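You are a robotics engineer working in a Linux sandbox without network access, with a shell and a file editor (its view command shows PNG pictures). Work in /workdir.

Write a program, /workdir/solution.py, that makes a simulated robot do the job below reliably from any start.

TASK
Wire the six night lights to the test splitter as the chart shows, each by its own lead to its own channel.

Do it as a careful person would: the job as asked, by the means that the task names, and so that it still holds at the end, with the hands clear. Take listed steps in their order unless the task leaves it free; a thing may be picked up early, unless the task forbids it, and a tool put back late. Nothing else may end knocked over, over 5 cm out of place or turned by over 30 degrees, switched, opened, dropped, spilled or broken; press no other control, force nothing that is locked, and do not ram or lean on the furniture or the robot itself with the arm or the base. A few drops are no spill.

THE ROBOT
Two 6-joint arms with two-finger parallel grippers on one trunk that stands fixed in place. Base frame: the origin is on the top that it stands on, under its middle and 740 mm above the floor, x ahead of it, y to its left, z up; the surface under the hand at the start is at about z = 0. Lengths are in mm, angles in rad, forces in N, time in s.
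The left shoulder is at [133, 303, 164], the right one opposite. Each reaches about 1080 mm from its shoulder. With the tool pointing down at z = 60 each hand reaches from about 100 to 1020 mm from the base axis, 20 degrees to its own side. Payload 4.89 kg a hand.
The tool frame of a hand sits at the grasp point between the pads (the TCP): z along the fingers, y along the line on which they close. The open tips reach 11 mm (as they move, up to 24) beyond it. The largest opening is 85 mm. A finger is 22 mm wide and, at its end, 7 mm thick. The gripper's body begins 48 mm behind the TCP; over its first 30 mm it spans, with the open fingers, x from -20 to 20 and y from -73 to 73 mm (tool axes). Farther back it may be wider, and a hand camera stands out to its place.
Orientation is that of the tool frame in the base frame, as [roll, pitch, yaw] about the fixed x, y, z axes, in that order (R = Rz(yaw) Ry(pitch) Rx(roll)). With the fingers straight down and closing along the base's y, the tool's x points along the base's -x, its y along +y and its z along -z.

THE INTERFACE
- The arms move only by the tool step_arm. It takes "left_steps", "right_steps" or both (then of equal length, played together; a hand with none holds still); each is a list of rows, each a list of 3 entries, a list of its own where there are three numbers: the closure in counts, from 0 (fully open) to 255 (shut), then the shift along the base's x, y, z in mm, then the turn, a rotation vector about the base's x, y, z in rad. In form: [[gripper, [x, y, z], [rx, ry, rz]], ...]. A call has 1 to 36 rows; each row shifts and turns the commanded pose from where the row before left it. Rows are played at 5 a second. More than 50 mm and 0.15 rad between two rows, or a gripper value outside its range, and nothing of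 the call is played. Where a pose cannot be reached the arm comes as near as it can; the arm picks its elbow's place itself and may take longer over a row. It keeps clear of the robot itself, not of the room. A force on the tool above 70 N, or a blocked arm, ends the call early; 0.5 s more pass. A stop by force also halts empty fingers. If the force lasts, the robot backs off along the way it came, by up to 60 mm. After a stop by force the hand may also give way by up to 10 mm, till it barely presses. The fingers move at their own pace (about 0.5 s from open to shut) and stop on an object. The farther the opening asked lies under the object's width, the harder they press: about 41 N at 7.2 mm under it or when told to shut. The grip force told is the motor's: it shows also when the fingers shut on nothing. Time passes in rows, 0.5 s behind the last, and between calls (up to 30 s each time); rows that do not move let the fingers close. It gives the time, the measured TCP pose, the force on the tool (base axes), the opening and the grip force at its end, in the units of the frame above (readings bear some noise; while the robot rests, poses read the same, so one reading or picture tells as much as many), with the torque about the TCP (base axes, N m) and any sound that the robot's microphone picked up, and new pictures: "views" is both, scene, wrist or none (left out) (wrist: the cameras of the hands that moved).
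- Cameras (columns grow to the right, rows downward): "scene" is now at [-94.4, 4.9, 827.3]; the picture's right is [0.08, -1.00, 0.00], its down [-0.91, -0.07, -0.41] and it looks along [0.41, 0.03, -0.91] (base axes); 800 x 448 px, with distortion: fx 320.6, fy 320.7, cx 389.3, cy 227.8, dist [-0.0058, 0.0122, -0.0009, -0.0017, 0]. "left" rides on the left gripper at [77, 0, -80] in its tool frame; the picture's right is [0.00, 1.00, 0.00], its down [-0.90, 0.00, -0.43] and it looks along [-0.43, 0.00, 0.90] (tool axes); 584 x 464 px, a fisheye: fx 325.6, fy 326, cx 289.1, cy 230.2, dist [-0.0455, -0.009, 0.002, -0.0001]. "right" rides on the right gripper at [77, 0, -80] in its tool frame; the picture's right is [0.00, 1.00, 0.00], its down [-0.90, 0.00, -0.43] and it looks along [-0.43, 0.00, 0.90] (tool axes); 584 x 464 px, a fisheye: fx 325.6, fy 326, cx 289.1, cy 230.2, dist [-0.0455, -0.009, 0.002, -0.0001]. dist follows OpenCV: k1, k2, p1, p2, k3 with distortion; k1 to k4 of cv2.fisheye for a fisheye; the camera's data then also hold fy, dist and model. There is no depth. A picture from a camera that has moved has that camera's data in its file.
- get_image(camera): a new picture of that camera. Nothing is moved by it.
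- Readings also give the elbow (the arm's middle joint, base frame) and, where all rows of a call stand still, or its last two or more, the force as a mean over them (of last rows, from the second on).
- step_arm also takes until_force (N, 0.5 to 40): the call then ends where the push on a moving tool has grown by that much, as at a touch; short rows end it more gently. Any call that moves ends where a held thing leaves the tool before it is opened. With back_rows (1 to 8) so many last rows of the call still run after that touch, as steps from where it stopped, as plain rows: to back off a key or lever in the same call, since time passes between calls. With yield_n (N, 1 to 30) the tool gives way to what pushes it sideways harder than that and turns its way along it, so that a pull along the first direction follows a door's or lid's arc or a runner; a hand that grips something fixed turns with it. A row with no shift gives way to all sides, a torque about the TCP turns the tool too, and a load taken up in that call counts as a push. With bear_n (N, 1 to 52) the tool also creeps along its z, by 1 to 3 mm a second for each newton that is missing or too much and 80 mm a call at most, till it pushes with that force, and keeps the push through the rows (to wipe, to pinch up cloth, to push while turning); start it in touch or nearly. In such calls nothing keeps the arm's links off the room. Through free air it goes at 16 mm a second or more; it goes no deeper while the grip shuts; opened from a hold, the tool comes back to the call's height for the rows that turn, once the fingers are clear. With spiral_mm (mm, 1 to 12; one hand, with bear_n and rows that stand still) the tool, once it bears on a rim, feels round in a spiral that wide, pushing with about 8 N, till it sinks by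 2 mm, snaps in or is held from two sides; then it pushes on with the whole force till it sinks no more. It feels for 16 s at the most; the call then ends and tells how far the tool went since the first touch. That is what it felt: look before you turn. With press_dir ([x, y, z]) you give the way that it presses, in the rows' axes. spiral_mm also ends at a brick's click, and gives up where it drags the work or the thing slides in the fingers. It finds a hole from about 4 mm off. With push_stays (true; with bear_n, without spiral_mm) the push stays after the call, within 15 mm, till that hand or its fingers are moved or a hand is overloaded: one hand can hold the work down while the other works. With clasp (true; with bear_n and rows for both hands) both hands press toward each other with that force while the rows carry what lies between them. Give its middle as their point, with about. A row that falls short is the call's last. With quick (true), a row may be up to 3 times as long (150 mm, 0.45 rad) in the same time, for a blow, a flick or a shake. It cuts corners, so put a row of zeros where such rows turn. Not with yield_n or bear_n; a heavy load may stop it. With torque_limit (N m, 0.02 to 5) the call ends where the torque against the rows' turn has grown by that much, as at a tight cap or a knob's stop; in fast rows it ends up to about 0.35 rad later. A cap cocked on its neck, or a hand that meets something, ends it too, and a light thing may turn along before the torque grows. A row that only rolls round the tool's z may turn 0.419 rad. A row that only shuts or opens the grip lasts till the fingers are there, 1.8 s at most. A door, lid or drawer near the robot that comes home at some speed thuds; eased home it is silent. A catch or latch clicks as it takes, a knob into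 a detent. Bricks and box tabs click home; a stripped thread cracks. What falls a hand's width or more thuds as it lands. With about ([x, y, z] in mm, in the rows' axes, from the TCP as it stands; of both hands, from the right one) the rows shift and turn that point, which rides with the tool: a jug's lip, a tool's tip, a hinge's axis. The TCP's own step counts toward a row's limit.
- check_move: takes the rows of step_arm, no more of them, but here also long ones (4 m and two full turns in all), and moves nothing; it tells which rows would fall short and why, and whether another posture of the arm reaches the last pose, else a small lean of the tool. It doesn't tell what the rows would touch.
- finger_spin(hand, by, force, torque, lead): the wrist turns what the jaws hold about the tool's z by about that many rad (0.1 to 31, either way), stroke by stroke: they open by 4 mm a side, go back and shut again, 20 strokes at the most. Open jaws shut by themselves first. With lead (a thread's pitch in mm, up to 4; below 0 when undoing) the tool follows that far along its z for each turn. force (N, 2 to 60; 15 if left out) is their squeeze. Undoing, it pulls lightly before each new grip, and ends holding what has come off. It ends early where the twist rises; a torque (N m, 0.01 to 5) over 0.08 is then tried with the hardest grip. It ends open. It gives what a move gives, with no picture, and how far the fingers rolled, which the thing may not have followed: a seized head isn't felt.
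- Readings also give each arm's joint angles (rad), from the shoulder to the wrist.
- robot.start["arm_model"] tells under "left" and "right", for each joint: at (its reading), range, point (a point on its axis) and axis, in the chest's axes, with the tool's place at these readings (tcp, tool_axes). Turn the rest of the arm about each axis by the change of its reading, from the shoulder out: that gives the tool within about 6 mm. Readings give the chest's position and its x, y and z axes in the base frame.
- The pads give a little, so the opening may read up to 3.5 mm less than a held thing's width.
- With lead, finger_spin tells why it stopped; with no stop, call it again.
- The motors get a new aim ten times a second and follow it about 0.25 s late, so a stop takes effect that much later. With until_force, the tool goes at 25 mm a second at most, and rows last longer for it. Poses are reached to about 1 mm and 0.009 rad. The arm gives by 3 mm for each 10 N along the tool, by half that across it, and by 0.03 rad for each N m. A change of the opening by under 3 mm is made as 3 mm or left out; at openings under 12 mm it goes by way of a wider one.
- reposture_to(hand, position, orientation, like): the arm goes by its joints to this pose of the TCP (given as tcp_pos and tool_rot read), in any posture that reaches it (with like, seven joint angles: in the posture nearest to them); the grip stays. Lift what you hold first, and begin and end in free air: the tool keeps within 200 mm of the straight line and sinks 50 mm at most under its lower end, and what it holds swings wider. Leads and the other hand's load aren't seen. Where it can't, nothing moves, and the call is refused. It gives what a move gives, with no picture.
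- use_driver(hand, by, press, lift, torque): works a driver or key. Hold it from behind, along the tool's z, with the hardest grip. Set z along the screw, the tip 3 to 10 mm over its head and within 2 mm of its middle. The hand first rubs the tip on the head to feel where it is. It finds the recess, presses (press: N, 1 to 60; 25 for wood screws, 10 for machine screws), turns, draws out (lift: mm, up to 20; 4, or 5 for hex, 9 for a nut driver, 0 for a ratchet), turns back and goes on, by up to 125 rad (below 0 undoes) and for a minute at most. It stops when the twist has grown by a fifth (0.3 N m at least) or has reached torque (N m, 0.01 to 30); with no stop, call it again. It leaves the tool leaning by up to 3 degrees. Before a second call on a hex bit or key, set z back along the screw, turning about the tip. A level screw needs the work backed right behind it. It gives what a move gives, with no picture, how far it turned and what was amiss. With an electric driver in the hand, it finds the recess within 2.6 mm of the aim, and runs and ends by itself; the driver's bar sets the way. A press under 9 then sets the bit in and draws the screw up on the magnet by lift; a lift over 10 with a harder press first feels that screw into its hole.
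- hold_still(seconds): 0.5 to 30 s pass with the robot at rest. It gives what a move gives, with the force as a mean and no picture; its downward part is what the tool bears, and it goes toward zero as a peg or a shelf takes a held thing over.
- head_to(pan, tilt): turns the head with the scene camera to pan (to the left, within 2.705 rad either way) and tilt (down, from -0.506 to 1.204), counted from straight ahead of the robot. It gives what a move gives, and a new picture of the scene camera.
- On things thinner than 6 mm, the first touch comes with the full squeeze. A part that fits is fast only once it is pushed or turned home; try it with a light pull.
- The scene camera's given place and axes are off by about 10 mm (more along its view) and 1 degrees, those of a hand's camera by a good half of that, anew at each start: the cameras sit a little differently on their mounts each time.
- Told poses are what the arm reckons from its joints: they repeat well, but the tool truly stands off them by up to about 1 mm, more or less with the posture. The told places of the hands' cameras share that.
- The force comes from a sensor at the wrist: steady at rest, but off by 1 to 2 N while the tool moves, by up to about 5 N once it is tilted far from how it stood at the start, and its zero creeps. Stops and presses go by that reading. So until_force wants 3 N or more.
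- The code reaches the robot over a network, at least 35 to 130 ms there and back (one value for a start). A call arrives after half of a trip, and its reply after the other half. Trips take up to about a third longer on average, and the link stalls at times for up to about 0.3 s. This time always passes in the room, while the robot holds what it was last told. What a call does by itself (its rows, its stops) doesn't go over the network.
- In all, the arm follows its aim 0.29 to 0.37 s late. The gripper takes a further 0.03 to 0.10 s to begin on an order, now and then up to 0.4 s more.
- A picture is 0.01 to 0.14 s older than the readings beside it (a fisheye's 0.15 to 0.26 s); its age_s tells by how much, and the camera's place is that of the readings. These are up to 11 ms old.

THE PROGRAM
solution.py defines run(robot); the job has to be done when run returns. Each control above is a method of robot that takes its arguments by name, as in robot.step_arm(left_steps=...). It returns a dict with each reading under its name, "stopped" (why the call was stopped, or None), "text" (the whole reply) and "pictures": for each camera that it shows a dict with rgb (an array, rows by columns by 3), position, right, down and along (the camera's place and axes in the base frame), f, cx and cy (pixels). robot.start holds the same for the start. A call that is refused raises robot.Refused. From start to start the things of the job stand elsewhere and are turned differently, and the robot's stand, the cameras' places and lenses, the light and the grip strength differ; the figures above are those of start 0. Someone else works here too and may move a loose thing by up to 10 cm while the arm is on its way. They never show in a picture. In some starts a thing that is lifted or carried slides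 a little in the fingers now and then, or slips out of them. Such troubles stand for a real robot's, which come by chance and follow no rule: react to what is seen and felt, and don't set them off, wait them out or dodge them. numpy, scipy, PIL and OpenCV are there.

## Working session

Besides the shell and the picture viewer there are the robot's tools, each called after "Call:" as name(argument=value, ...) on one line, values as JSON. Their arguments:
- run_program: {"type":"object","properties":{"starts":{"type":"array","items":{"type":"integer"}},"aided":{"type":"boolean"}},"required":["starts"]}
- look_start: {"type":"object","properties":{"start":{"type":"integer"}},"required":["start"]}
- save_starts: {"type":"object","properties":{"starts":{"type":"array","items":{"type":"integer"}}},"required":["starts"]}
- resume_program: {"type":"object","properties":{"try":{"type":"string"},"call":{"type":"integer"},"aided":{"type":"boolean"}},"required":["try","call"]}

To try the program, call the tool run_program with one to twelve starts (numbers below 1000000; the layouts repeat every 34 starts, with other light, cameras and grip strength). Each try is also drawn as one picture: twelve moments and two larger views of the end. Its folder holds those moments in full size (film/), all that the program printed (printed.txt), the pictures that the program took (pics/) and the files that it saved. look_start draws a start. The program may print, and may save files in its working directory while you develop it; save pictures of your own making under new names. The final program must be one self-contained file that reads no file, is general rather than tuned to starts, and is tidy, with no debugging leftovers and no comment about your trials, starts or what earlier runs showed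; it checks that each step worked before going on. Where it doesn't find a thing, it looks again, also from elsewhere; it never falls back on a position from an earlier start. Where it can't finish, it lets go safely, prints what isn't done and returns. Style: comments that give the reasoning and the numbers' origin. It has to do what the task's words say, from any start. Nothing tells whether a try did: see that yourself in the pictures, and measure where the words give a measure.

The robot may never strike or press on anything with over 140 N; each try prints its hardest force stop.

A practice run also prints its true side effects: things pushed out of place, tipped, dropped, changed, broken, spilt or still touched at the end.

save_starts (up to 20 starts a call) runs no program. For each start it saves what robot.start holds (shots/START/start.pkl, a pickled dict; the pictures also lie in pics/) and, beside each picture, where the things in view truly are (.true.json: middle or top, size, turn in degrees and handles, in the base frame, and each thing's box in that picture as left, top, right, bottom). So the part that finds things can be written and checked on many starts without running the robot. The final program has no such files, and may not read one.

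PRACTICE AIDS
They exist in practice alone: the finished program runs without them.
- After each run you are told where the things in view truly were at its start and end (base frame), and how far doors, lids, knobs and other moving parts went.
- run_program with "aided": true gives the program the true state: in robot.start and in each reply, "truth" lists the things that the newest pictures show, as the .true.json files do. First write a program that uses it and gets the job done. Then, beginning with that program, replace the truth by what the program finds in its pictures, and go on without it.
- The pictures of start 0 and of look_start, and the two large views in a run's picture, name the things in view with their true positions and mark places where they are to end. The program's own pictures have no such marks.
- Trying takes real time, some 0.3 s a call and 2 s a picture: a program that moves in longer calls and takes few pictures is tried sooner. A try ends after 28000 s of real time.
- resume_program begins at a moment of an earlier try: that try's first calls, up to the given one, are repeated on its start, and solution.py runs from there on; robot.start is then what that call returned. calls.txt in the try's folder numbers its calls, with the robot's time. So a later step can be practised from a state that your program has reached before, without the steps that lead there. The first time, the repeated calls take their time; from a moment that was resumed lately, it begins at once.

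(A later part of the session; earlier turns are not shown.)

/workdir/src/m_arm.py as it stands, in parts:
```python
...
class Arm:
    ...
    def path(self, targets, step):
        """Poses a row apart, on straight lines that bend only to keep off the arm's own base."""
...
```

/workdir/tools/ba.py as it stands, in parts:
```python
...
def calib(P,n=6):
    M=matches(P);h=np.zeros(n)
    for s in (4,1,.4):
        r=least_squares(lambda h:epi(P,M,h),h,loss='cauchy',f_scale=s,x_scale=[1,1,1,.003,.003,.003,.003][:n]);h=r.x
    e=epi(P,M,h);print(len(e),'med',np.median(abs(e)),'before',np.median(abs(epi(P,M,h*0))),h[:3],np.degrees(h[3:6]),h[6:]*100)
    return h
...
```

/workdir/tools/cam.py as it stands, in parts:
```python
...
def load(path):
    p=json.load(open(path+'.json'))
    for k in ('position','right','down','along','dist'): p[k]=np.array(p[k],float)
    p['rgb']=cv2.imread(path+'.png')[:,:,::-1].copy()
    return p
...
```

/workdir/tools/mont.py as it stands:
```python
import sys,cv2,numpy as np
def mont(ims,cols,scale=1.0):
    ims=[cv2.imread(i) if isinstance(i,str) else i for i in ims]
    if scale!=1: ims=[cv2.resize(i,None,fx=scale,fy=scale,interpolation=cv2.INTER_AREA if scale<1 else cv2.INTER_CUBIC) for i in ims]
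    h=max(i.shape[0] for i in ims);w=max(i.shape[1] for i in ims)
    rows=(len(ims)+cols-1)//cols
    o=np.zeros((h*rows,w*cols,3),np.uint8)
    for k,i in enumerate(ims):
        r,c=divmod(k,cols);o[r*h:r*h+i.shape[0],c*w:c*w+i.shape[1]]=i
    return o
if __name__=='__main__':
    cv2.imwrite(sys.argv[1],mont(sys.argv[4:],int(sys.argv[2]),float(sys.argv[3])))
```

Call:
run_program(starts=[2,5,7,13,16,26], aided=true)

```text
start 2: the program ran to its end; ended at 64 s after 31 calls; force stops 0; side effects: none; picture: runs/008_start2/film.png
truly, at the start (base frame, mm): black lead middle [406.0, 329.0, 2.0]; black flat plug middle [362.0, 437.0, 6.0], turned -168.0 degrees; black round plug middle [401.0, 446.0, 6.0], turned -168.0 degrees; red lead middle [221.0, 566.0, 2.0]; red flat plug middle [200.0, 681.0, 6.0], turned -179.0 degrees; red round plug middle [240.0, 681.0, 6.0], turned -179.0 degrees; blue lead middle [285.0, 77.0, 4.0]; blue flat plug middle [329.0, 185.0, 6.0], turned 149.0 degrees; blue round plug middle [363.0, 164.0, 6.0], turned 148.0 degrees; yellow lead middle [231.0, 131.0, 2.0]; yellow flat plug middle [154.0, 220.0, 6.0], turned -149.0 degrees; yellow round plug middle [189.0, 240.0, 6.0], turned -149.0 degrees; white lead middle [307.0, 336.0, 2.0]; white flat plug middle [227.0, 421.0, 6.0], turned -147.0 degrees; white round plug middle [260.0, 443.0, 6.0], turned -147.0 degrees; green lead middle [327.0, 467.0, 3.0]
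truly, at the end (base frame, mm): black lead middle [406.0, 329.0, 2.0]; black flat plug middle [362.0, 437.0, 6.0], turned -168.0 degrees; black round plug middle [401.0, 446.0, 6.0], turned -168.0 degrees; red lead middle [221.0, 566.0, 2.0]; red flat plug middle [200.0, 681.0, 6.0], turned -179.0 degrees; red round plug middle [240.0, 681.0, 6.0], turned -179.0 degrees; blue lead middle [285.0, 77.0, 4.0]; blue flat plug middle [329.0, 185.0, 6.0], turned 149.0 degrees; blue round plug middle [363.0, 164.0, 6.0], turned 148.0 degrees; yellow lead middle [231.0, 131.0, 2.0]; yellow flat plug middle [154.0, 220.0, 6.0], turned -149.0 degrees; yellow round plug middle [189.0, 240.0, 6.0], turned -149.0 degrees; white lead middle [307.0, 336.0, 2.0]; white flat plug middle [227.0, 421.0, 6.0], turned -147.0 degrees; white round plug middle [260.0, 443.0, 6.0], turned -147.0 degrees; green lead middle [327.0, 467.0, 3.0]
## left park 6.7 [-284.4  711.1  379.8] err [ 0.32   1.846 -0.2  ] [-0.006  0.     0.001] F [-0.6 -0.2  0. ] None []
## right park 12.7 [ 285.6 -809.1  379.8] err [ 0.6    0.611 -0.2  ] [-0.001 -0.004  0.001] F [ 0.2  0.6 -1.1] None []
RAIL 1.3234587 [396. 330.   0.] 0.0
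## right over -250 21.3 [285. 180. 250.] err [-1.  0.  0.] [-0.006  0.002  0.008] F [0.6 0.4 0.3] None []
## right over 0 22.9 [285.  329.5 249.9] err [-1.  -0.5 -0.1] [-0.006  0.004  0.006] F [ 0.  -0.3 -0.1] None []
## right rail -250 25.2 [325.8  79.2  95.7] err [-0.2 -0.8  0.7] [0.006 0.002 0.001] F [-0.3  0.3 -1. ] None []
## right rail 0 27.2 [325.1 329.8  95.5] err [-0.9 -0.2  0.5] [-0.002  0.002 -0.001] F [ 0.6  0.2 -1.7] None []
   no: [326.    530.     95.      0.      0.175] right hand would fall short: row 2 (row 2: joint 3 at its end (1 is at the shoulder); short by 67.0 mm and 0.0 rad; no clear posture reaches the last pose from here)
## right stage 29.5 [340.1 329.3  60.9] err [-0.9 -0.7  0.9] [ 0. -0. -0.] F [-0.1  0.2  0.6] None []
## right blue flat plug 33.1 [328.  185.1  99.9] err [-1.   0.1 -0.1] [ 0.004 -0.002 -0.003] F [-0.4  0.8 -0.2] None []
## right yellow round plug 35.5 [187.8 239.9  99.6] err [-1.2 -0.1 -0.4] [-0.003 -0.006  0.004] F [-0.3  0.5 -1. ] None []
## right park 44.4 [ 283.6 -808.5  380. ] err [-1.4    1.211  0.   ] [ 0.003 -0.002 -0.   ] F [-0.1  1.2 -0.8] None []
## left over 280 50.1 [286.1 499.  249.6] err [ 0.1  1.  -0.4] [-0.002  0.    -0.   ] F [-0.2  0.6 -0.2] None []
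## left rail 280 52.8 [325.8 610.3  95.4] err [-0.2  0.3  0.4] [ 0.001 -0.002 -0.   ] F [-0.3  0.   0.8] None []
## left stage 54.1 [340.9 668.6  60.5] err [-0.1  0.6  0.5] [-0.002  0.    -0.   ] F [-0.4 -0.4  0. ] None []
## left red flat plug 59.2 [199.4 681.  100.7] err [-0.6  0.   0.7] [ 0.004 -0.002  0.001] F [ 0.2 -0.9  0.2] None []
## left park 64.3 [-284.6  709.1  380.4] err [ 0.12  -0.154  0.4  ] [ 0.001  0.002 -0.   ] F [ 0.2 -0.2  0.3] None []

start 5: the program ran to its end; ended at 56 s after 32 calls; force stops 1, the hardest at 87 N; side effects: none; picture: runs/008_start5/film.png
truly, at the start (base frame, mm): black lead middle [386.0, 291.0, 2.0]; black flat plug middle [329.0, 393.0, 6.0], turned -160.0 degrees; black round plug middle [366.0, 406.0, 6.0], turned -160.0 degrees; red lead middle [254.0, 548.0, 2.0]; red flat plug middle [189.0, 645.0, 6.0], turned -156.0 degrees; red round plug middle [225.0, 661.0, 6.0], turned -156.0 degrees; blue lead middle [334.0, -6.0, 2.0]; blue flat plug middle [325.0, 110.0, 6.0], turned 166.0 degrees; blue round plug middle [364.0, 101.0, 6.0], turned 166.0 degrees; yellow lead middle [254.0, 45.0, 2.0]; yellow flat plug middle [247.0, 162.0, 6.0], turned 174.0 degrees; yellow round plug middle [287.0, 157.0, 6.0], turned 174.0 degrees; white lead middle [316.0, 278.0, 2.0]; white flat plug middle [234.0, 361.0, 6.0], turned -145.0 degrees; white round plug middle [267.0, 384.0, 6.0], turned -145.0 degrees; green lead middle [414.0, 541.0, 2.0]
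truly, at the end (base frame, mm): black lead middle [386.0, 291.0, 2.0]; black flat plug middle [329.0, 393.0, 6.0], turned -160.0 degrees; black round plug middle [366.0, 406.0, 6.0], turned -160.0 degrees; red lead middle [254.0, 548.0, 2.0]; red flat plug middle [189.0, 645.0, 6.0], turned -156.0 degrees; red round plug middle [225.0, 661.0, 6.0], turned -156.0 degrees; blue lead middle [334.0, -6.0, 2.0]; blue flat plug middle [325.0, 110.0, 6.0], turned 166.0 degrees; blue round plug middle [364.0, 101.0, 6.0], turned 166.0 degrees; yellow lead middle [254.0, 45.0, 2.0]; yellow flat plug middle [247.0, 162.0, 6.0], turned 174.0 degrees; yellow round plug middle [287.0, 157.0, 6.0], turned 174.0 degrees; white lead middle [316.0, 278.0, 2.0]; white flat plug middle [234.0, 361.0, 6.0], turned -145.0 degrees; white round plug middle [267.0, 384.0, 6.0], turned -145.0 degrees; green lead middle [414.0, 541.0, 2.0]
284.3  707.9  380.3] err [ 0.42  -1.354  0.3  ] [ 0.004 -0.005 -0.002] F [0.1 0.3 0.1] None []
## right park 12.5 [ 285.7 -808.9  380.3] err [0.7   0.811 0.3  ] [0.003 0.002 0.002] F [ 0.2  0.4 -0.1] None []
RAIL 1.3319161 [439.436 331.456   0.   ] 0.03490658503988659
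## right over -250 21.7 [335.5 178.1 250.4] err [0.762 0.391 0.4  ] [ 0.     0.002 -0.002] F [-0.7  0.  -0.4] None []
## right over 0 23.4 [329.5 328.1 250.8] err [-0.003  0.483  0.8  ] [-0.002  0.002 -0.002] F [0.3 0.3 0.9] None []
## right rail -250 26.5 [378.1  80.2  96.1] err [-0.104  1.034  1.1  ] [-0.002 -0.002  0.003] F [0.1 0.  0.2] None []
## right rail 0 28.8 [368.7 330.   95.8] err [-0.779  0.987  0.8  ] [-0.002 -0.002  0.003] F [0.2 0.1 0. ] None []
   no: [362.499 528.892  95.      0.035   0.175] right hand would fall short: row 2 (row 2: joint 3 at its end (1 is at the shoulder); short by 76.0 mm and 0.0 rad; no clear posture reaches the last pose from here)
## right stage 30.1 [384.4 330.1  60.6] err [-0.07   0.563  0.6  ] [-0.001  0.001 -0.003] F [-0.8  0.3  0. ] None []
## right blue flat plug 34.2 [325.2 110.7 101.2] err [0.2 0.7 1.2] [ 0.002 -0.002 -0.002] F [0.5 0.6 0.1] None []
## right yellow round plug 35.5 [286.6 157.4 100.2] err [-0.4  0.4  0.2] [-0.    -0.002  0.004] F [ 0.4 -0.4 -0.3] None []
## right black round plug 37.5 [366.3 406.9 101.1] err [0.3 0.9 1.1] [-0.001  0.003 -0.003] F [-0.4 -0.2 -0.5] None []
## right park 38.9 [366.  405.6 198.4] err [0. 0. 0.] [0. 0. 0.] F [ 0.9  0.3 -0.6] None ['right hand out of reach, approached as far as the arm can: row 3 (row 3: joint 3 at its end (1 is at the shoulder); short by 43.0 mm and 0.0 rad)']
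## left over 280 45.3 [328.8 518.  262.3] err [0. 0. 0.] [0. 0. 0.] F [-5.6 -1.3 -0.7] stopped in row 27 (left hand): the force on the tool passed its limit at 87 N (the readings are from after the stop) (hand on the other arm); the commanded pose is now the measured one []
## left rail 280 47.2 [361.1 611.3  96.7] err [1.393 2.457 1.7  ] [0.015 0.006 0.011] F [-0.4 -0.3  0.1] None []
## left stage 49.1 [374.3 669.7  61.1] err [1.626 2.369 1.1  ] [0.017 0.006 0.011] F [-0.1  0.  -0.1] None []
## left red flat plug 53.9 [190.5 647.6 102.3] err [1.5 2.6 2.3] [-0.01   0.013  0.014] F [0.2 0.  0.1] None []
## left park 56.2 [181.4 675.2 382.1] err [0. 0. 0.] [0. 0. 0.] F [-0.1 -0.3 -0.1] None ['left hand out of reach, approached as far as the arm can: row 7 (row 7: the arm would meet the other arm; short by 13.0 mm and 0.0 rad)']

start 7: the program ran to its end; ended at 63 s after 30 calls; force stops 0; side effects: none; picture: runs/008_start7/film.png
truly, at the start (base frame, mm): black lead middle [406.0, 330.0, 2.0]; black flat plug middle [347.0, 423.0, 6.0], turned -144.0 degrees; black round plug middle [379.0, 446.0, 6.0], turned -144.0 degrees; red lead middle [254.0, 536.0, 2.0]; red flat plug middle [235.0, 652.0, 6.0], turned 179.0 degrees; red round plug middle [275.0, 652.0, 6.0], turned 179.0 degrees; blue lead middle [366.0, 72.0, 2.0]; blue flat plug middle [329.0, 183.0, 6.0], turned -171.0 degrees; blue round plug middle [368.0, 189.0, 6.0], turned -171.0 degrees; yellow lead middle [214.0, 68.0, 2.0]; yellow flat plug middle [187.0, 182.0, 6.0], turned -177.0 degrees; yellow round plug middle [227.0, 185.0, 6.0], turned -177.0 degrees; white lead middle [227.0, 270.0, 2.0]; white flat plug middle [189.0, 383.0, 6.0], turned 172.0 degrees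; white round plug middle [229.0, 378.0, 6.0], turned 172.0 degrees; green lead middle [320.0, 516.0, 4.0]
truly, at the end (base frame, mm): black lead middle [406.0, 330.0, 2.0]; black flat plug middle [347.0, 423.0, 6.0], turned -144.0 degrees; black round plug middle [379.0, 446.0, 6.0], turned -144.0 degrees; red lead middle [254.0, 536.0, 2.0]; red flat plug middle [235.0, 652.0, 6.0], turned 179.0 degrees; red round plug middle [275.0, 652.0, 6.0], turned 179.0 degrees; blue lead middle [366.0, 72.0, 2.0]; blue flat plug middle [329.0, 183.0, 6.0], turned -171.0 degrees; blue round plug middle [368.0, 189.0, 6.0], turned -171.0 degrees; yellow lead middle [214.0, 68.0, 2.0]; yellow flat plug middle [187.0, 182.0, 6.0], turned -177.0 degrees; yellow round plug middle [227.0, 185.0, 6.0], turned -177.0 degrees; white lead middle [227.0, 270.0, 2.0]; white flat plug middle [189.0, 383.0, 6.0], turned 172.0 degrees; white round plug middle [229.0, 378.0, 6.0], turned 172.0 degrees; green lead middle [320.0, 516.0, 4.0]
## left park 5.6 [-284.   708.9  379.6] err [ 0.72  -0.354 -0.4  ] [-0.    -0.004 -0.002] F [ 0.3 -0.1  0. ] None []
## right park 11.4 [ 284.5 -809.7  379.8] err [-0.5    0.011 -0.2  ] [-0.002 -0.004 -0.001] F [0.4 0.2 0.7] None []
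RAIL 1.2189616 [438. 327.   0.] 0.0
## right over -250 20.2 [328.5 177.2 250. ] err [0.5 0.2 0. ] [ 0.001  0.003 -0.004] F [0.  0.3 0.5] None []
## right over 0 22.0 [328.1 326.9 250.1] err [ 0.1 -0.1  0.1] [-0.004  0.002 -0.004] F [0.3 0.3 0.3] None []
## right rail -250 24.3 [368.2  77.1  95.5] err [0.2 0.1 0.5] [ 0.005  0.002 -0.001] F [-0.7  0.4  0.1] None []
## right rail 0 26.4 [367.8 327.   95. ] err [-0.2  0.   0. ] [ 0.     0.002 -0.002] F [-0.7  0.6  0.3] None []
   no: [368.    527.     95.      0.      0.175] right hand would fall short: row 2 (row 2: joint 3 at its end (1 is at the shoulder); short by 76.0 mm and 0.0 rad; no clear posture reaches the last pose from here)
## right stage 28.6 [383.2 327.   60.8] err [0.2 0.  0.8] [ 0.004 -0.005 -0.002] F [0.  0.1 0.9] None []
## right blue flat plug 34.0 [328.6 183.  100.6] err [-0.4  0.   0.6] [ 0.003 -0.001 -0.   ] F [0.6 0.  0.1] None []
## right yellow round plug 35.8 [226.1 184.9 100.5] err [-0.9 -0.1  0.5] [-0.     0.    -0.003] F [0.5 0.5 0.3] None []
## right park 43.3 [ 283.9 -810.2  381.1] err [-1.1   -0.489  1.1  ] [ 0.004  0.    -0.   ] F [0.8 0.4 0.6] None []
## left over 280 49.5 [328.  494.7 249.9] err [ 0.  -0.3 -0.1] [-0.002 -0.002  0.002] F [0.4 0.1 0.5] None []
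## left rail 280 51.5 [367.7 606.8  94.9] err [-0.3 -0.2 -0.1] [-0.002 -0.     0.002] F [ 0.2 -0.4  0.3] None []
## left stage 52.9 [383.  664.8  59.6] err [ 0.  -0.2 -0.4] [-0.004  0.002  0.002] F [-0.2  0.  -0.1] None []
## left red flat plug 57.4 [235.6 652.  100.3] err [0.6 0.  0.3] [-0.002 -0.002 -0.002] F [0.4 0.1 0.1] None []
## left park 62.6 [-284.8  708.5  380.5] err [-0.08  -0.754  0.5  ] [ 0.001 -0.006  0.001] F [ 0.   0.  -0.3] None []

start 13: the program ran to its end; ended at 59 s after 28 calls; force stops 0; side effects: none; picture: runs/008_start13/film.png
truly, at the start (base frame, mm): black lead middle [313.0, 336.0, 2.0]; black flat plug middle [308.0, 453.0, 6.0], turned 173.0 degrees; black round plug middle [347.0, 448.0, 6.0], turned 173.0 degrees; red lead middle [48.0, 600.0, 2.0]; red flat plug middle [96.0, 707.0, 6.0], turned 146.0 degrees; red round plug middle [129.0, 685.0, 6.0], turned 146.0 degrees; blue lead middle [359.0, 133.0, 2.0]; blue flat plug middle [333.0, 245.0, 6.0], turned -174.0 degrees; blue round plug middle [370.0, 251.0, 6.0], turned -177.0 degrees; yellow lead middle [216.0, 110.0, 2.0]; yellow flat plug middle [229.0, 226.0, 6.0], turned 164.0 degrees; yellow round plug middle [268.0, 215.0, 6.0], turned 164.0 degrees; white lead middle [177.0, 231.0, 2.0]; white flat plug middle [177.0, 347.0, 6.0], turned 170.0 degrees; white round plug middle [217.0, 341.0, 6.0], turned 170.0 degrees; green lead middle [281.0, 512.0, 2.0]
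truly, at the end (base frame, mm): black lead middle [313.0, 336.0, 2.0]; black flat plug middle [308.0, 453.0, 6.0], turned 173.0 degrees; black round plug middle [347.0, 448.0, 6.0], turned 173.0 degrees; red lead middle [48.0, 600.0, 2.0]; red flat plug middle [96.0, 707.0, 6.0], turned 146.0 degrees; red round plug middle [129.0, 685.0, 6.0], turned 146.0 degrees; blue lead middle [359.0, 133.0, 2.0]; blue flat plug middle [333.0, 245.0, 6.0], turned -174.0 degrees; blue round plug middle [370.0, 251.0, 6.0], turned -177.0 degrees; yellow lead middle [216.0, 110.0, 2.0]; yellow flat plug middle [229.0, 226.0, 6.0], turned 164.0 degrees; yellow round plug middle [268.0, 215.0, 6.0], turned 164.0 degrees; white lead middle [177.0, 231.0, 2.0]; white flat plug middle [177.0, 347.0, 6.0], turned 170.0 degrees; white round plug middle [217.0, 341.0, 6.0], turned 170.0 degrees; green lead middle [281.0, 512.0, 2.0]
## left park 6.4 [-282.7  709.8  380. ] err [2.02  0.546 0.   ] [-0.     0.003  0.001] F [-0.1 -0.3 -0.1] None []
## right park 11.6 [ 284.3 -809.3  379.8] err [-0.7    0.411 -0.2  ] [-0.002 -0.001 -0.001] F [ 0.6  0.4 -0.1] None []
RAIL 1.3191644 [387.423 396.249   0.   ] -0.017453292519943295
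## right over -250 20.9 [275.8 248.6 250.9] err [0.978 0.408 0.9  ] [-0.004  0.001  0.005] F [-0.2  0.1  0. ] None []
## right over 0 23.4 [278.1 399.1 251.4] err [0.66  0.931 1.4  ] [-0.004  0.001  0.005] F [ 0.4  0.  -0.4] None []
## right rail -250 25.8 [313.5 147.5  95.9] err [ 0.429 -0.009  0.9  ] [ 0.003 -0.004 -0.002] F [0.7 0.  0.3] None []
## right rail 0 27.7 [317.4 397.9  95.9] err [-0.034  0.429  0.9  ] [-0.004 -0.003 -0.002] F [0.7 0.1 0. ] None []
   no: [320.924 597.441  95.     -0.017   0.175] right hand would fall short: row 1, 2 (row 1: the arm would meet the robot's body; short by 36.0 mm and 0.0 rad; no clear posture reaches the last pose from here)
## right stage 29.0 [332.7 397.6  61.2] err [0.269 0.391 1.2  ] [-0.002  0.002 -0.   ] F [ 0.1 -0.1  0. ] None []
## right yellow round plug 32.9 [268.5 216.5 102. ] err [0.5 1.5 2. ] [ 0.002 -0.004  0.007] F [ 0.1  0.  -0.1] None []
## right park 40.0 [ 285.6 -808.4  381.1] err [0.6   1.311 1.1  ] [ 0.    -0.002 -0.   ] F [0.3 0.2 0.3] None []
## left over 280 45.8 [281.4 566.9 250.4] err [1.028 0.756 0.4  ] [ 0.002 -0.003 -0.002] F [-0.6  0.1  0.4] None []
## left rail 280 47.7 [323.7 678.4  95.7] err [1.38  0.972 0.7  ] [-0.     0.006 -0.   ] F [-0.2 -0.5  0.3] None []
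## left stage 49.8 [338.8 735.7  59.9] err [ 0.47   0.542 -0.1  ] [-0.001  0.002 -0.   ] F [-0.1 -0.3  0. ] None []
## left red flat plug 54.1 [ 96.9 707.9  99.6] err [ 0.9  0.9 -0.4] [ 0.004 -0.001  0.005] F [0.2 0.1 0.2] None []
## left park 59.2 [-284.1  710.5  380. ] err [0.62  1.246 0.   ] [-0.003  0.001  0.001] F [ 0.1 -0.1  0.1] None []

start 16: the program ran to its end; ended at 65 s after 33 calls; force stops 0; side effects: none; picture: runs/008_start16/film.png
truly, at the start (base frame, mm): black lead middle [261.0, -9.0, 2.0]; black flat plug middle [280.0, 106.0, 6.0], turned 161.0 degrees; black round plug middle [318.0, 93.0, 6.0], turned 161.0 degrees; red lead middle [241.0, 204.0, 2.0]; red flat plug middle [192.0, 311.0, 6.0], turned -165.0 degrees; red round plug middle [231.0, 321.0, 6.0], turned -165.0 degrees; blue lead middle [292.0, -259.0, 2.0]; blue flat plug middle [310.0, -167.0, 6.0], turned -174.0 degrees; blue round plug middle [350.0, -162.0, 6.0], turned -174.0 degrees; yellow lead middle [214.0, -184.0, 2.0]; yellow flat plug middle [162.0, -79.0, 6.0], turned -163.0 degrees; yellow round plug middle [200.0, -68.0, 6.0], turned -163.0 degrees; white lead middle [156.0, 21.0, 2.0]; white flat plug middle [158.0, 138.0, 6.0], turned 169.0 degrees; white round plug middle [198.0, 130.0, 6.0], turned 169.0 degrees; green lead middle [360.0, 280.0, 2.0]
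truly, at the end (base frame, mm): black lead middle [261.0, -9.0, 2.0]; black flat plug middle [280.0, 106.0, 6.0], turned 161.0 degrees; black round plug middle [318.0, 93.0, 6.0], turned 161.0 degrees; red lead middle [241.0, 204.0, 2.0]; red flat plug middle [192.0, 311.0, 6.0], turned -165.0 degrees; red round plug middle [231.0, 321.0, 6.0], turned -165.0 degrees; blue lead middle [292.0, -259.0, 2.0]; blue flat plug middle [310.0, -167.0, 6.0], turned -174.0 degrees; blue round plug middle [350.0, -162.0, 6.0], turned -174.0 degrees; yellow lead middle [214.0, -184.0, 2.0]; yellow flat plug middle [162.0, -79.0, 6.0], turned -163.0 degrees; yellow round plug middle [200.0, -68.0, 6.0], turned -163.0 degrees; white lead middle [156.0, 21.0, 2.0]; white flat plug middle [158.0, 138.0, 6.0], turned 169.0 degrees; white round plug middle [198.0, 130.0, 6.0], turned 169.0 degrees; green lead middle [360.0, 280.0, 2.0]
## left park 5.6 [-285.1  708.6  380.4] err [-0.38  -0.654  0.4  ] [ 0.005  0.002 -0.   ] F [ 0.1 -0.7  0. ] None []
## right park 11.0 [ 286.  -809.4  379.7] err [ 1.     0.311 -0.3  ] [ 0.    -0.    -0.003] F [-0.4  0.3 -0.4] None []
RAIL 1.2822185 [417.  78.   0.] 0.0
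## right over -250 18.5 [307.4 -72.  249.7] err [ 0.4  0.  -0.3] [-0.005 -0.002  0.002] F [-0.4 -0.1 -0.1] None []
## right over 0 20.2 [307.7  78.2 249.5] err [ 0.7  0.2 -0.5] [-0.005 -0.     0.002] F [ 0.4  0.5 -1.8] None []
## right rail -250 22.6 [ 347.2 -172.    95. ] err [0.2 0.  0. ] [ 0.004  0.004 -0.003] F [0.5 0.4 0. ] None []
## right rail 0 24.7 [347.2  78.7  95.1] err [0.2 0.7 0.1] [-0.004  0.004 -0.004] F [0.1 0.6 0. ] None []
## right rail 200 26.6 [347.3 278.1  95.2] err [0.3 0.1 0.2] [-0.002  0.004 -0.004] F [0.  0.6 0.2] None []
## right stage 28.5 [362.2  77.8  59.7] err [ 0.2 -0.2 -0.3] [ 0.003 -0.005  0.004] F [-0.5  0.5  0.3] None []
## right blue flat plug 33.1 [ 310.4 -166.1  100.1] err [0.4 0.9 0.1] [ 0.    -0.002  0.003] F [0.1 0.6 0. ] None []
## right yellow round plug 34.8 [200.5 -67.9 100.2] err [0.5 0.1 0.2] [-0.003  0.001  0.   ] F [-0.3  0.5  0.1] None []
## right white flat plug 36.7 [158.7 138.5  99.9] err [ 0.7  0.5 -0.1] [-0.006 -0.003  0.003] F [-0.3  0.4 -0.4] None []
## right black round plug 38.4 [318.9  92.9 100.2] err [ 0.9 -0.1  0.2] [0.002 0.001 0.001] F [-0.9  0.5  0.4] None []
## right park 44.9 [ 284.9 -809.7  380.2] err [-0.1    0.011  0.2  ] [ 0.004  0.001 -0.001] F [-0.1  0.1  0. ] None []
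## left over 280 52.0 [306.9 246.1 249.9] err [-0.1  0.1 -0.1] [ 0.008 -0.003  0.002] F [-0.2 -0.1 -0.5] None []
## left rail 280 53.9 [346.7 358.1  95.3] err [-0.3  0.1  0.3] [-0.002  0.002  0.002] F [-1.  -0.8 -0.4] None []
## left stage 56.0 [362.  416.   59.7] err [ 0.   0.  -0.3] [ 0.001 -0.    -0.   ] F [-0.5 -0.3  0.3] None []
## left park 65.2 [-285.2  709.3  380.1] err [-0.48   0.046  0.1  ] [-0.002 -0.001 -0.   ] F [ 0.1  0.6 -0.2] None []

start 26: the program ran to its end; ended at 66 s after 31 calls; force stops 0; side effects: none; picture: runs/008_start26/film.png
truly, at the start (base frame, mm): black lead middle [356.0, 90.0, 2.0]; black flat plug middle [311.0, 197.0, 6.0], turned -167.0 degrees; black round plug middle [350.0, 206.0, 6.0], turned -167.0 degrees; red lead middle [200.0, 210.0, 2.0]; red flat plug middle [115.0, 291.0, 6.0], turned -143.0 degrees; red round plug middle [147.0, 315.0, 6.0], turned -143.0 degrees; blue lead middle [258.0, -253.0, 3.0]; blue flat plug middle [306.0, -142.0, 6.0], turned 155.0 degrees; blue round plug middle [327.0, -167.0, 6.0], turned 153.0 degrees; yellow lead middle [212.0, -246.0, 3.0]; yellow flat plug middle [203.0, -129.0, 6.0], turned 176.0 degrees; yellow round plug middle [227.0, -133.0, 6.0], turned -175.0 degrees; white lead middle [121.0, -7.0, 2.0]; white flat plug middle [154.0, 104.0, 6.0], turned 154.0 degrees; white round plug middle [190.0, 87.0, 6.0], turned 154.0 degrees; green lead middle [294.0, 249.0, 2.0]
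truly, at the end (base frame, mm): black lead middle [356.0, 90.0, 2.0]; black flat plug middle [311.0, 197.0, 6.0], turned -167.0 degrees; black round plug middle [350.0, 206.0, 6.0], turned -167.0 degrees; red lead middle [200.0, 210.0, 2.0]; red flat plug middle [115.0, 291.0, 6.0], turned -143.0 degrees; red round plug middle [147.0, 315.0, 6.0], turned -143.0 degrees; blue lead middle [258.0, -253.0, 3.0]; blue flat plug middle [306.0, -142.0, 6.0], turned 155.0 degrees; blue round plug middle [327.0, -167.0, 6.0], turned 153.0 degrees; yellow lead middle [212.0, -246.0, 3.0]; yellow flat plug middle [203.0, -129.0, 6.0], turned 176.0 degrees; yellow round plug middle [227.0, -133.0, 6.0], turned -175.0 degrees; white lead middle [121.0, -7.0, 2.0]; white flat plug middle [154.0, 104.0, 6.0], turned 154.0 degrees; white round plug middle [190.0, 87.0, 6.0], turned 154.0 degrees; green lead middle [294.0, 249.0, 2.0]
## left park 6.2 [-285.5  709.1  379.6] err [-0.78  -0.154 -0.4  ] [ 0.    -0.003 -0.004] F [-0.2 -0.9  0.1] None []
## right park 11.4 [ 283.8 -809.3  380. ] err [-1.2    0.411  0.   ] [ 0.003 -0.001 -0.001] F [ 0.   0.1 -0.2] None []
RAIL 1.2673192 [388.922  89.79    0.   ] 0.017453292519943295
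## right over -250 19.1 [280.5 -61.9 250. ] err [-1.056  0.207  0.   ] [-0.002  0.    -0.002] F [ 0.8 -0.4  0. ] None []
## right over 0 20.9 [278.5  88.3 249.4] err [-0.438  0.43  -0.6  ] [-0.002  0.002 -0.002] F [-0.2 -0.7 -0.1] None []
## right rail -250 23.3 [ 322.7 -161.4   95.4] err [-0.596 -0.006  0.4  ] [ 0.006 -0.001  0.001] F [ 0.1 -0.3  0.1] None []
## right rail 0 25.4 [318.2  89.2  94.5] err [-0.732  0.632 -0.5  ] [-0.002 -0.001 -0.   ] F [-0.5  0.1  0. ] None []
## right rail 200 27.4 [314.2 289.2  94.3] err [-1.242  0.662 -0.7  ] [-0.002 -0.001 -0.   ] F [ 0.2 -0.9  0.4] None []
## right stage 29.4 [333.7  89.8  60.2] err [-0.23  0.97  0.2 ] [0.004 0.002 0.003] F [0.7 0.1 0.5] None []
## right blue flat plug 33.8 [ 304.8 -141.2  100.1] err [-1.2  0.8  0.1] [ 0.002 -0.002  0.002] F [0.9 0.  0. ] None []
## right yellow round plug 35.6 [ 225.5 -132.8  100. ] err [-1.5  0.2  0. ] [-0.005 -0.     0.001] F [ 0.6 -0.3 -0.4] None []
## right white flat plug 37.7 [153.  104.4  99.7] err [-1.   0.4 -0.3] [-0.004  0.    -0.001] F [ 0.  -0.7 -0.1] None []
## right park 45.9 [ 283.4 -808.7  379.8] err [-1.6    1.011 -0.2  ] [-0.     0.002  0.002] F [0.1 0.2 0. ] None []
## left over 280 53.2 [276.5 256.3 249.5] err [ 0.494  0.455 -0.5  ] [ 0.002 -0.003  0.002] F [-0.5 -1.2  0.4] None []
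## left rail 280 55.2 [314.5 369.2  94.8] err [ 0.454  0.674 -0.2  ] [-0.004  0.002 -0.007] F [-0.4 -0.7  0.4] None []
## left stage 57.2 [328.4 428.1  59.3] err [ 0.369  1.321 -0.7  ] [-0.004  0.002 -0.002] F [-0.7 -0.6  0. ] None []
## left park 65.7 [-284.   709.1  379.7] err [ 0.72  -0.154 -0.3  ] [ 0.005  0.003 -0.004] F [-0.2 -1.3 -0.1] None []
```

```bash
cd /workdir; ls -la --time-style=full-iso runs; ls -la --time-style=full-iso runs/*/printed.txt
```

```text
total 52
drwxr-xr-x 13 agent agent 4096 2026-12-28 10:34:15.874529176 +0000 .
drwxr-xr-x  9 agent agent 4096 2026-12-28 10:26:42.742510064 +0000 ..
drwxr-xr-x  4 agent agent 4096 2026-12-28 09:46:46.774409006 +0000 003_start0
drwxr-xr-x  4 agent agent 4096 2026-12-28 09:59:15.358440580 +0000 004_start0
drwxr-xr-x  4 agent agent 4096 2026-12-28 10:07:03.966460345 +0000 005_start0
drwxr-xr-x  4 agent agent 4096 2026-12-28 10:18:57.558490443 +0000 006_start0
drwxr-xr-x  4 agent agent 4096 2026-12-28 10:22:17.878498893 +0000 007_start0
drwxr-xr-x  4 agent agent 4096 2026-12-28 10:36:45.266535478 +0000 008_start13
drwxr-xr-x  4 agent agent 4096 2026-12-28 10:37:03.858536262 +0000 008_start16
drwxr-xr-x  4 agent agent 4096 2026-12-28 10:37:14.026536691 +0000 008_start2
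drwxr-xr-x  4 agent agent 4096 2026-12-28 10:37:21.846537020 +0000 008_start26
drwxr-xr-x  4 agent agent 4096 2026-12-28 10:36:43.622535408 +0000 008_start5
drwxr-xr-x  4 agent agent 4096 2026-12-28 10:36:55.966535929 +0000 008_start7
-rw-r--r-- 1 agent agent 14621 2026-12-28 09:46:38.126408641 +0000 runs/003_start0/printed.txt
-rw-r--r-- 1 agent agent 18072 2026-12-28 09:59:02.110440021 +0000 runs/004_start0/printed.txt
-rw-r--r-- 1 agent agent  8043 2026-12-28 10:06:13.689997093 +0000 runs/005_start0/printed.txt
-rw-r--r-- 1 agent agent  8986 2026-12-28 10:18:06.600635676 +0000 runs/006_start0/printed.txt
-rw-r--r-- 1 agent agent  2698 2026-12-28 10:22:01.118498186 +0000 runs/007_start0/printed.txt
-rw-r--r-- 1 agent agent  1899 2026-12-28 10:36:30.875245614 +0000 runs/008_start13/printed.txt
-rw-r--r-- 1 agent agent  1986 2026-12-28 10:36:51.154535726 +0000 runs/008_start16/printed.txt
-rw-r--r-- 1 agent agent  1965 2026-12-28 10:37:02.162536190 +0000 runs/008_start2/printed.txt
-rw-r--r-- 1 agent agent  1962 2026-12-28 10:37:09.626536505 +0000 runs/008_start26/printed.txt
-rw-r--r-- 1 agent agent  2519 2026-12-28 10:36:28.610534775 +0000 runs/008_start5/printed.txt
-rw-r--r-- 1 agent agent  1947 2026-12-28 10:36:43.206535391 +0000 runs/008_start7/printed.txt
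```

```bash
cd /workdir && for s in 2 5 7 13 16 26; do echo $s $(ls runs/008_start$s/pics/*.png | xargs -n1 basename | tr '\n' ' '); done; python3 tools/mont.py v/a.png 2 1 $(for s in 2 5 7 13 16 26; do ls runs/008_start$s/pics/00[1-9]_scene.png; done); python3 tools/mont.py v/b.png 4 0.8 $(ls runs/008_start16/pics/0*_right.png runs/008_start16/pics/0*_left.png | grep -v 000_) 
```

```text
2 000_left.png 000_right.png 000_scene.png 005_scene.png 007_right.png 010_right.png 012_right.png 014_right.png 018_right.png 021_right.png 024_right.png 029_left.png 032_left.png 034_left.png 038_left.png
5 000_left.png 000_right.png 000_scene.png 005_scene.png 007_right.png 010_right.png 012_right.png 014_right.png 018_right.png 021_right.png 024_right.png 026_right.png 029_left.png 032_left.png 034_left.png 038_left.png
7 000_left.png 000_right.png 000_scene.png 005_scene.png 007_right.png 010_right.png 012_right.png 014_right.png 018_right.png 021_right.png 024_right.png 028_left.png 031_left.png 033_left.png 036_left.png
13 000_left.png 000_right.png 000_scene.png 005_scene.png 007_right.png 010_right.png 012_right.png 014_right.png 018_right.png 021_right.png 026_left.png 029_left.png 031_left.png 035_left.png
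16 000_left.png 000_right.png 000_scene.png 005_scene.png 007_right.png 010_right.png 012_right.png 014_right.png 017_right.png 019_right.png 023_right.png 025_right.png 028_right.png 030_right.png 034_left.png 037_left.png 039_left.png
26 000_left.png 000_right.png 000_scene.png 005_scene.png 007_right.png 010_right.png 012_right.png 014_right.png 017_right.png 019_right.png 023_right.png 025_right.png 027_right.png 032_left.png 035_left.png 037_left.png
```

View /workdir/v/a.png

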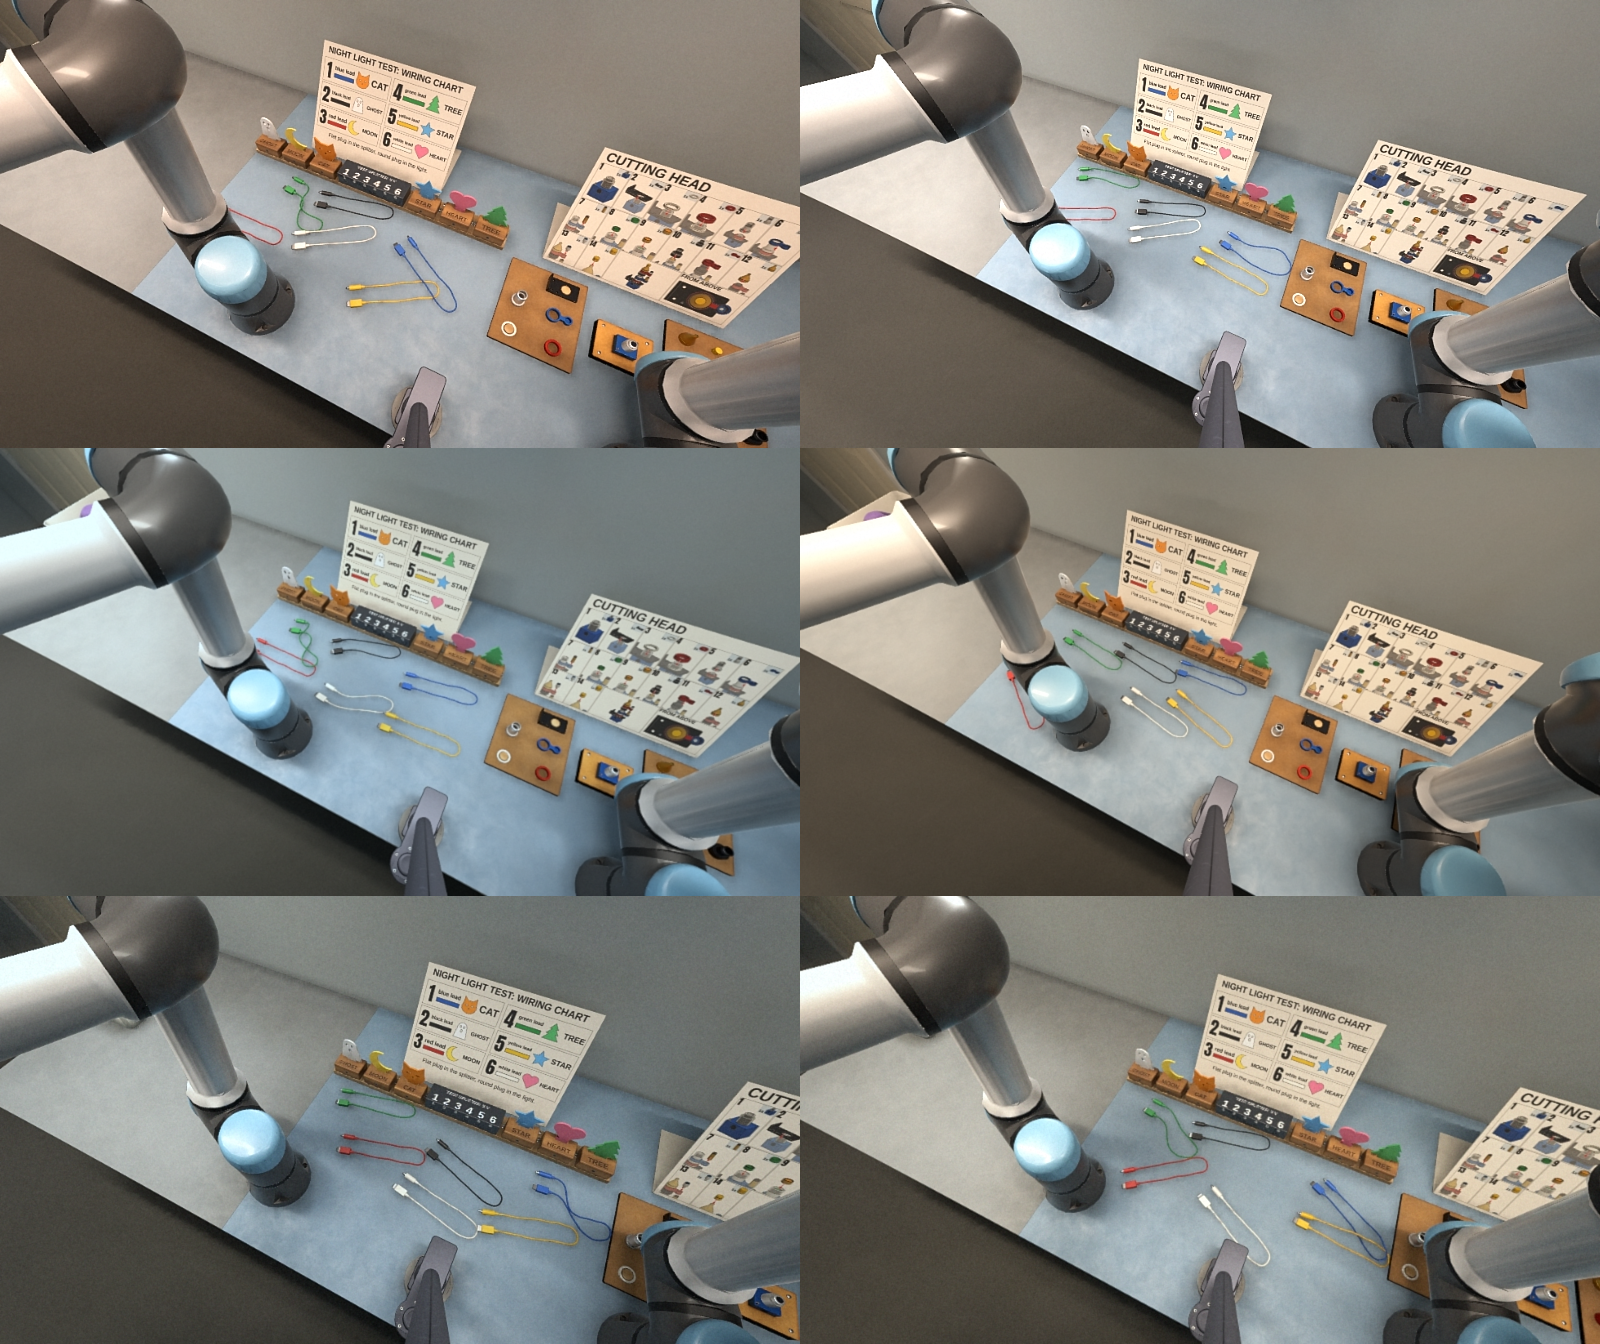

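View /workdir/v/b.png

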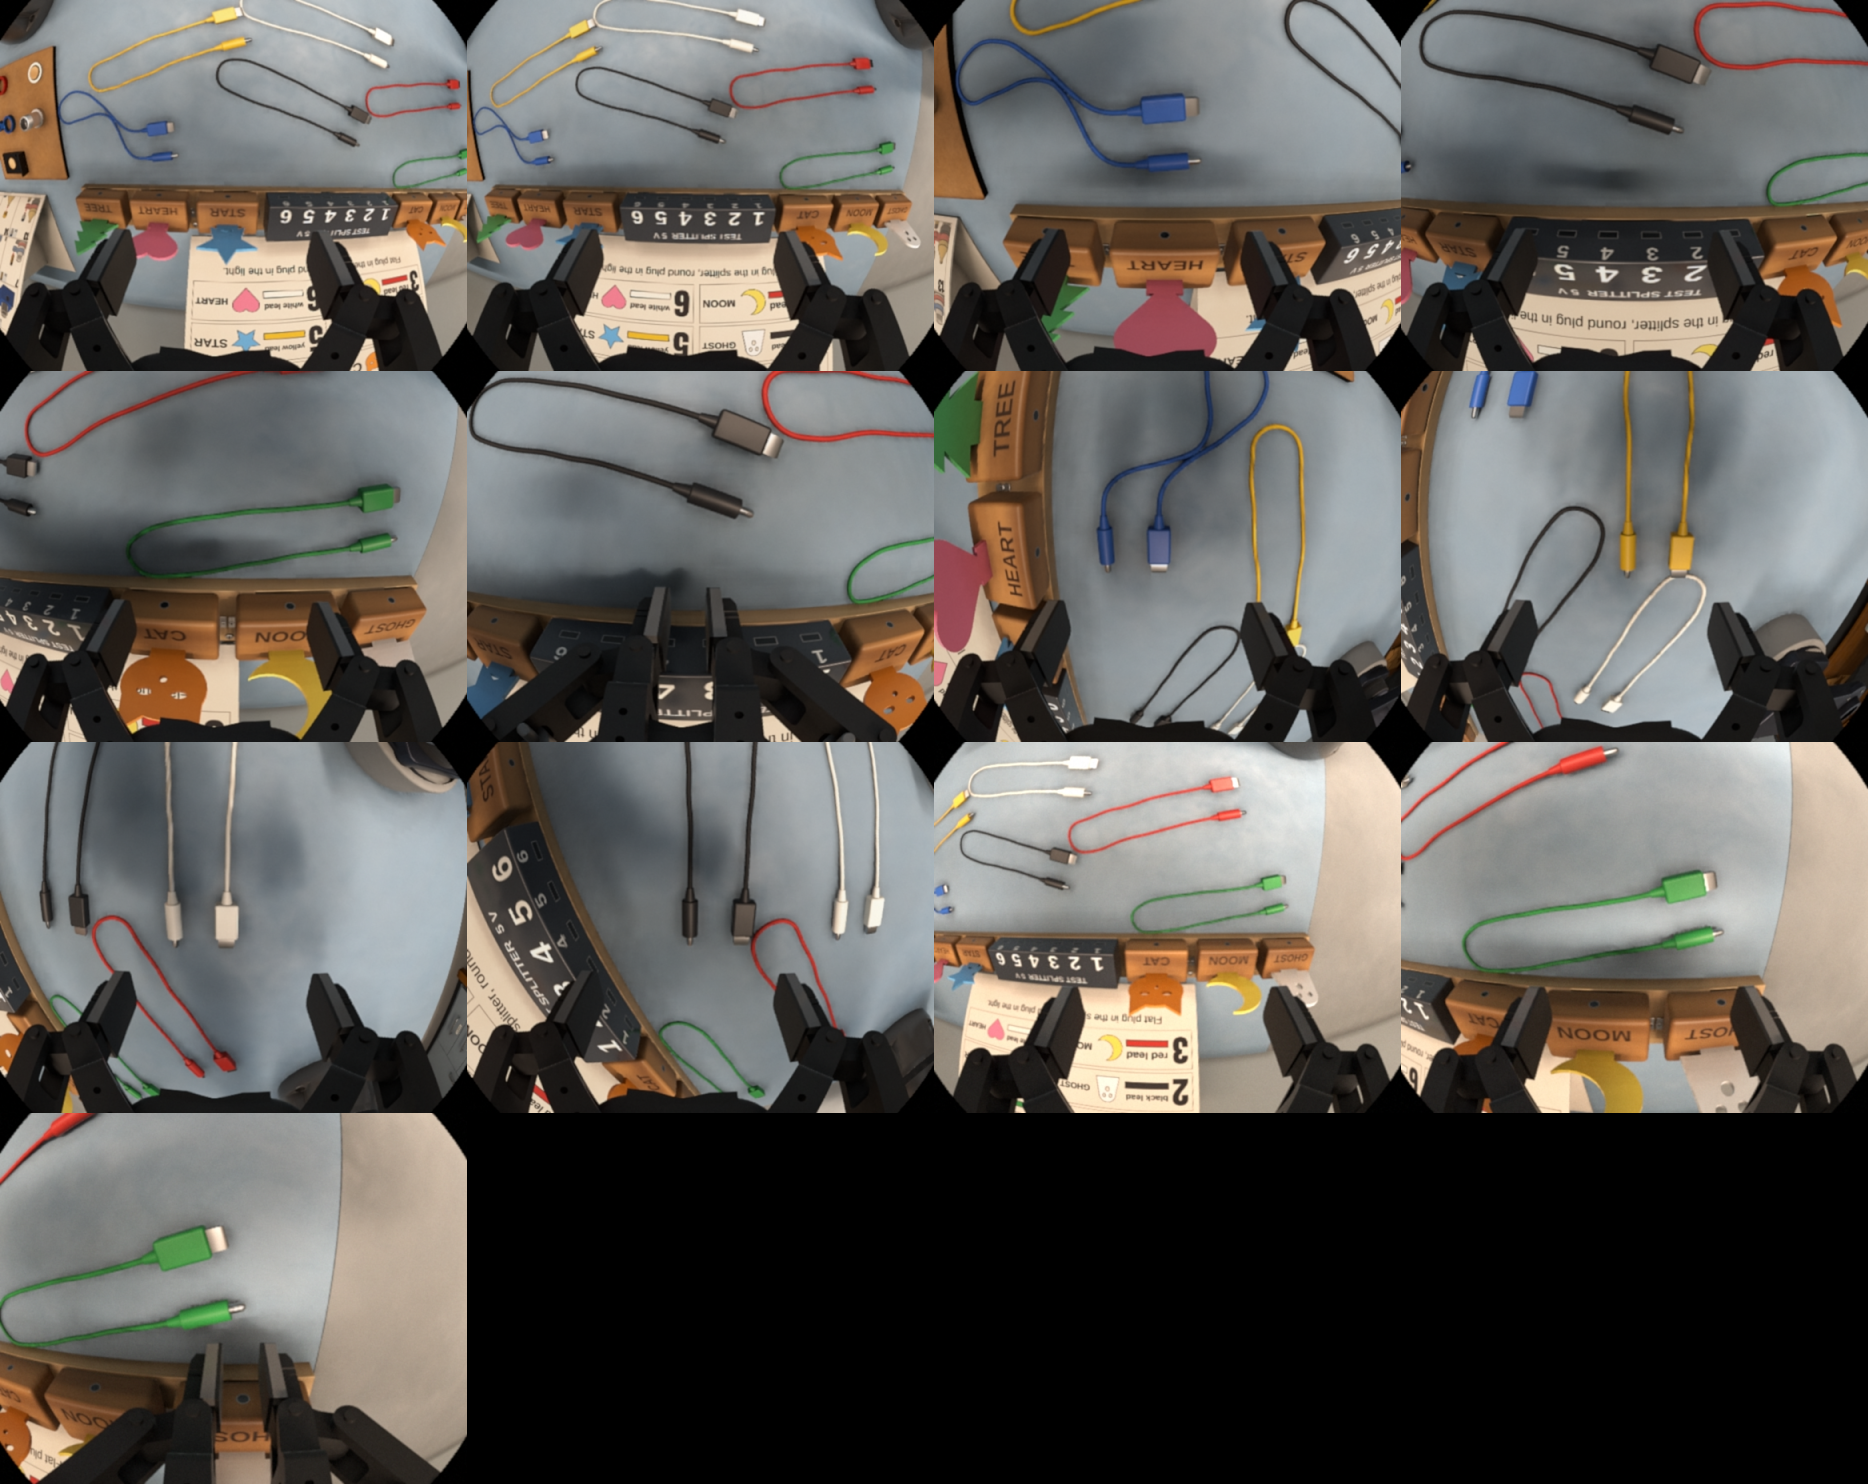

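```bash
cd /workdir && cat > /tmp/ref.py <<'EOF'
import sys;sys.path.insert(0,'/workdir/tools')
from ba import *
import glob,pickle
H={}
for s in (2,5,7,13,16,26):
    for h in ('right','left'):
        F=sorted(glob.glob(f'runs/008_start{s}/pics/*_{h}.png'))
        P=[load(f[:-4]) for f in F]
        print(s,h,end=' ');H[s,h]=calib(P)
pickle.dump(H,open('v/H.pkl','wb'))
EOF
python3 /tmp/ref.py; python3 - <<'EOF'
import cv2,sys,numpy as np
sys.path.insert(0,'/workdir/tools')
from mont import mont
ims=[]
for f in ['008_start16/pics/025_right','008_start7/pics/021_right','008_start13/pics/035_left']:
    im=cv2.imread(f'/workdir/runs/{f}.png')[255:464]
    ims.append((255*(im/255.)**.6).astype(np.uint8))
cv2.imwrite('/workdir/v/a.png',mont(ims,1,2.6))
EOF
```

```text
2 right 1076 med 9.409566489142115 before 9.92532573981962 [-0.09 -0.91 -2.89] [-0.15 -0.33 -0.26] []
2 left 302 med 39.96756489451555 before 40.878025221560534 [  -9.79  384.62 -817.95] [-0.22 -0.12  0.37] []
5 right 1285 med 14.951538437064563 before 17.629864553281937 [  4.93  -3.32 -13.21] [ 0.21  0.62 -0.29] []
5 left 213 med 30.060828958423503 before 53.18998096533168 [  32.71  142.53 -219.97] [30.38 -3.87 -7.2 ] []
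7 right 861 med 2.364152362692 before 3.3821427800461805 [ 5.12  2.28 -0.62] [ 0.19  0.45 -0.62] []
7 left 232 med 35.56886004297212 before 39.89824116839459 [    8.7    666.62 -1396.02] [-0.78 -2.22  0.98] []
13 right 650 med 13.724161695131158 before 13.695870636511916 [-0.4  -6.65 -1.35] [-0.73  0.07 -0.06] []
13 left 174 med 41.614589614296854 before 44.86847699217549 [  -0.92 -443.62  848.15] [ 1.05  0.54 -0.87] []
16 right 1596 med 13.55714900575312 before 12.972822969458583 [ 6.19  3.7  -2.74] [-0.3   0.06  0.25] []
16 left 122 med 22.067252504657297 before 23.71200728580449 [-14774.2   21664.61  15794.65] [  5.5   -8.37 -11.18] []
26 right 1427 med 22.160183943986763 before 22.70231177305789 [-2.77 -6.97  2.98] [-1.22 -0.07  0.75] []
26 left 178 med 41.929858734262005 before 46.764855835268904 [ 5142.03 10771.63 -1674.86] [ 8.29 -0.06  3.63] []
```

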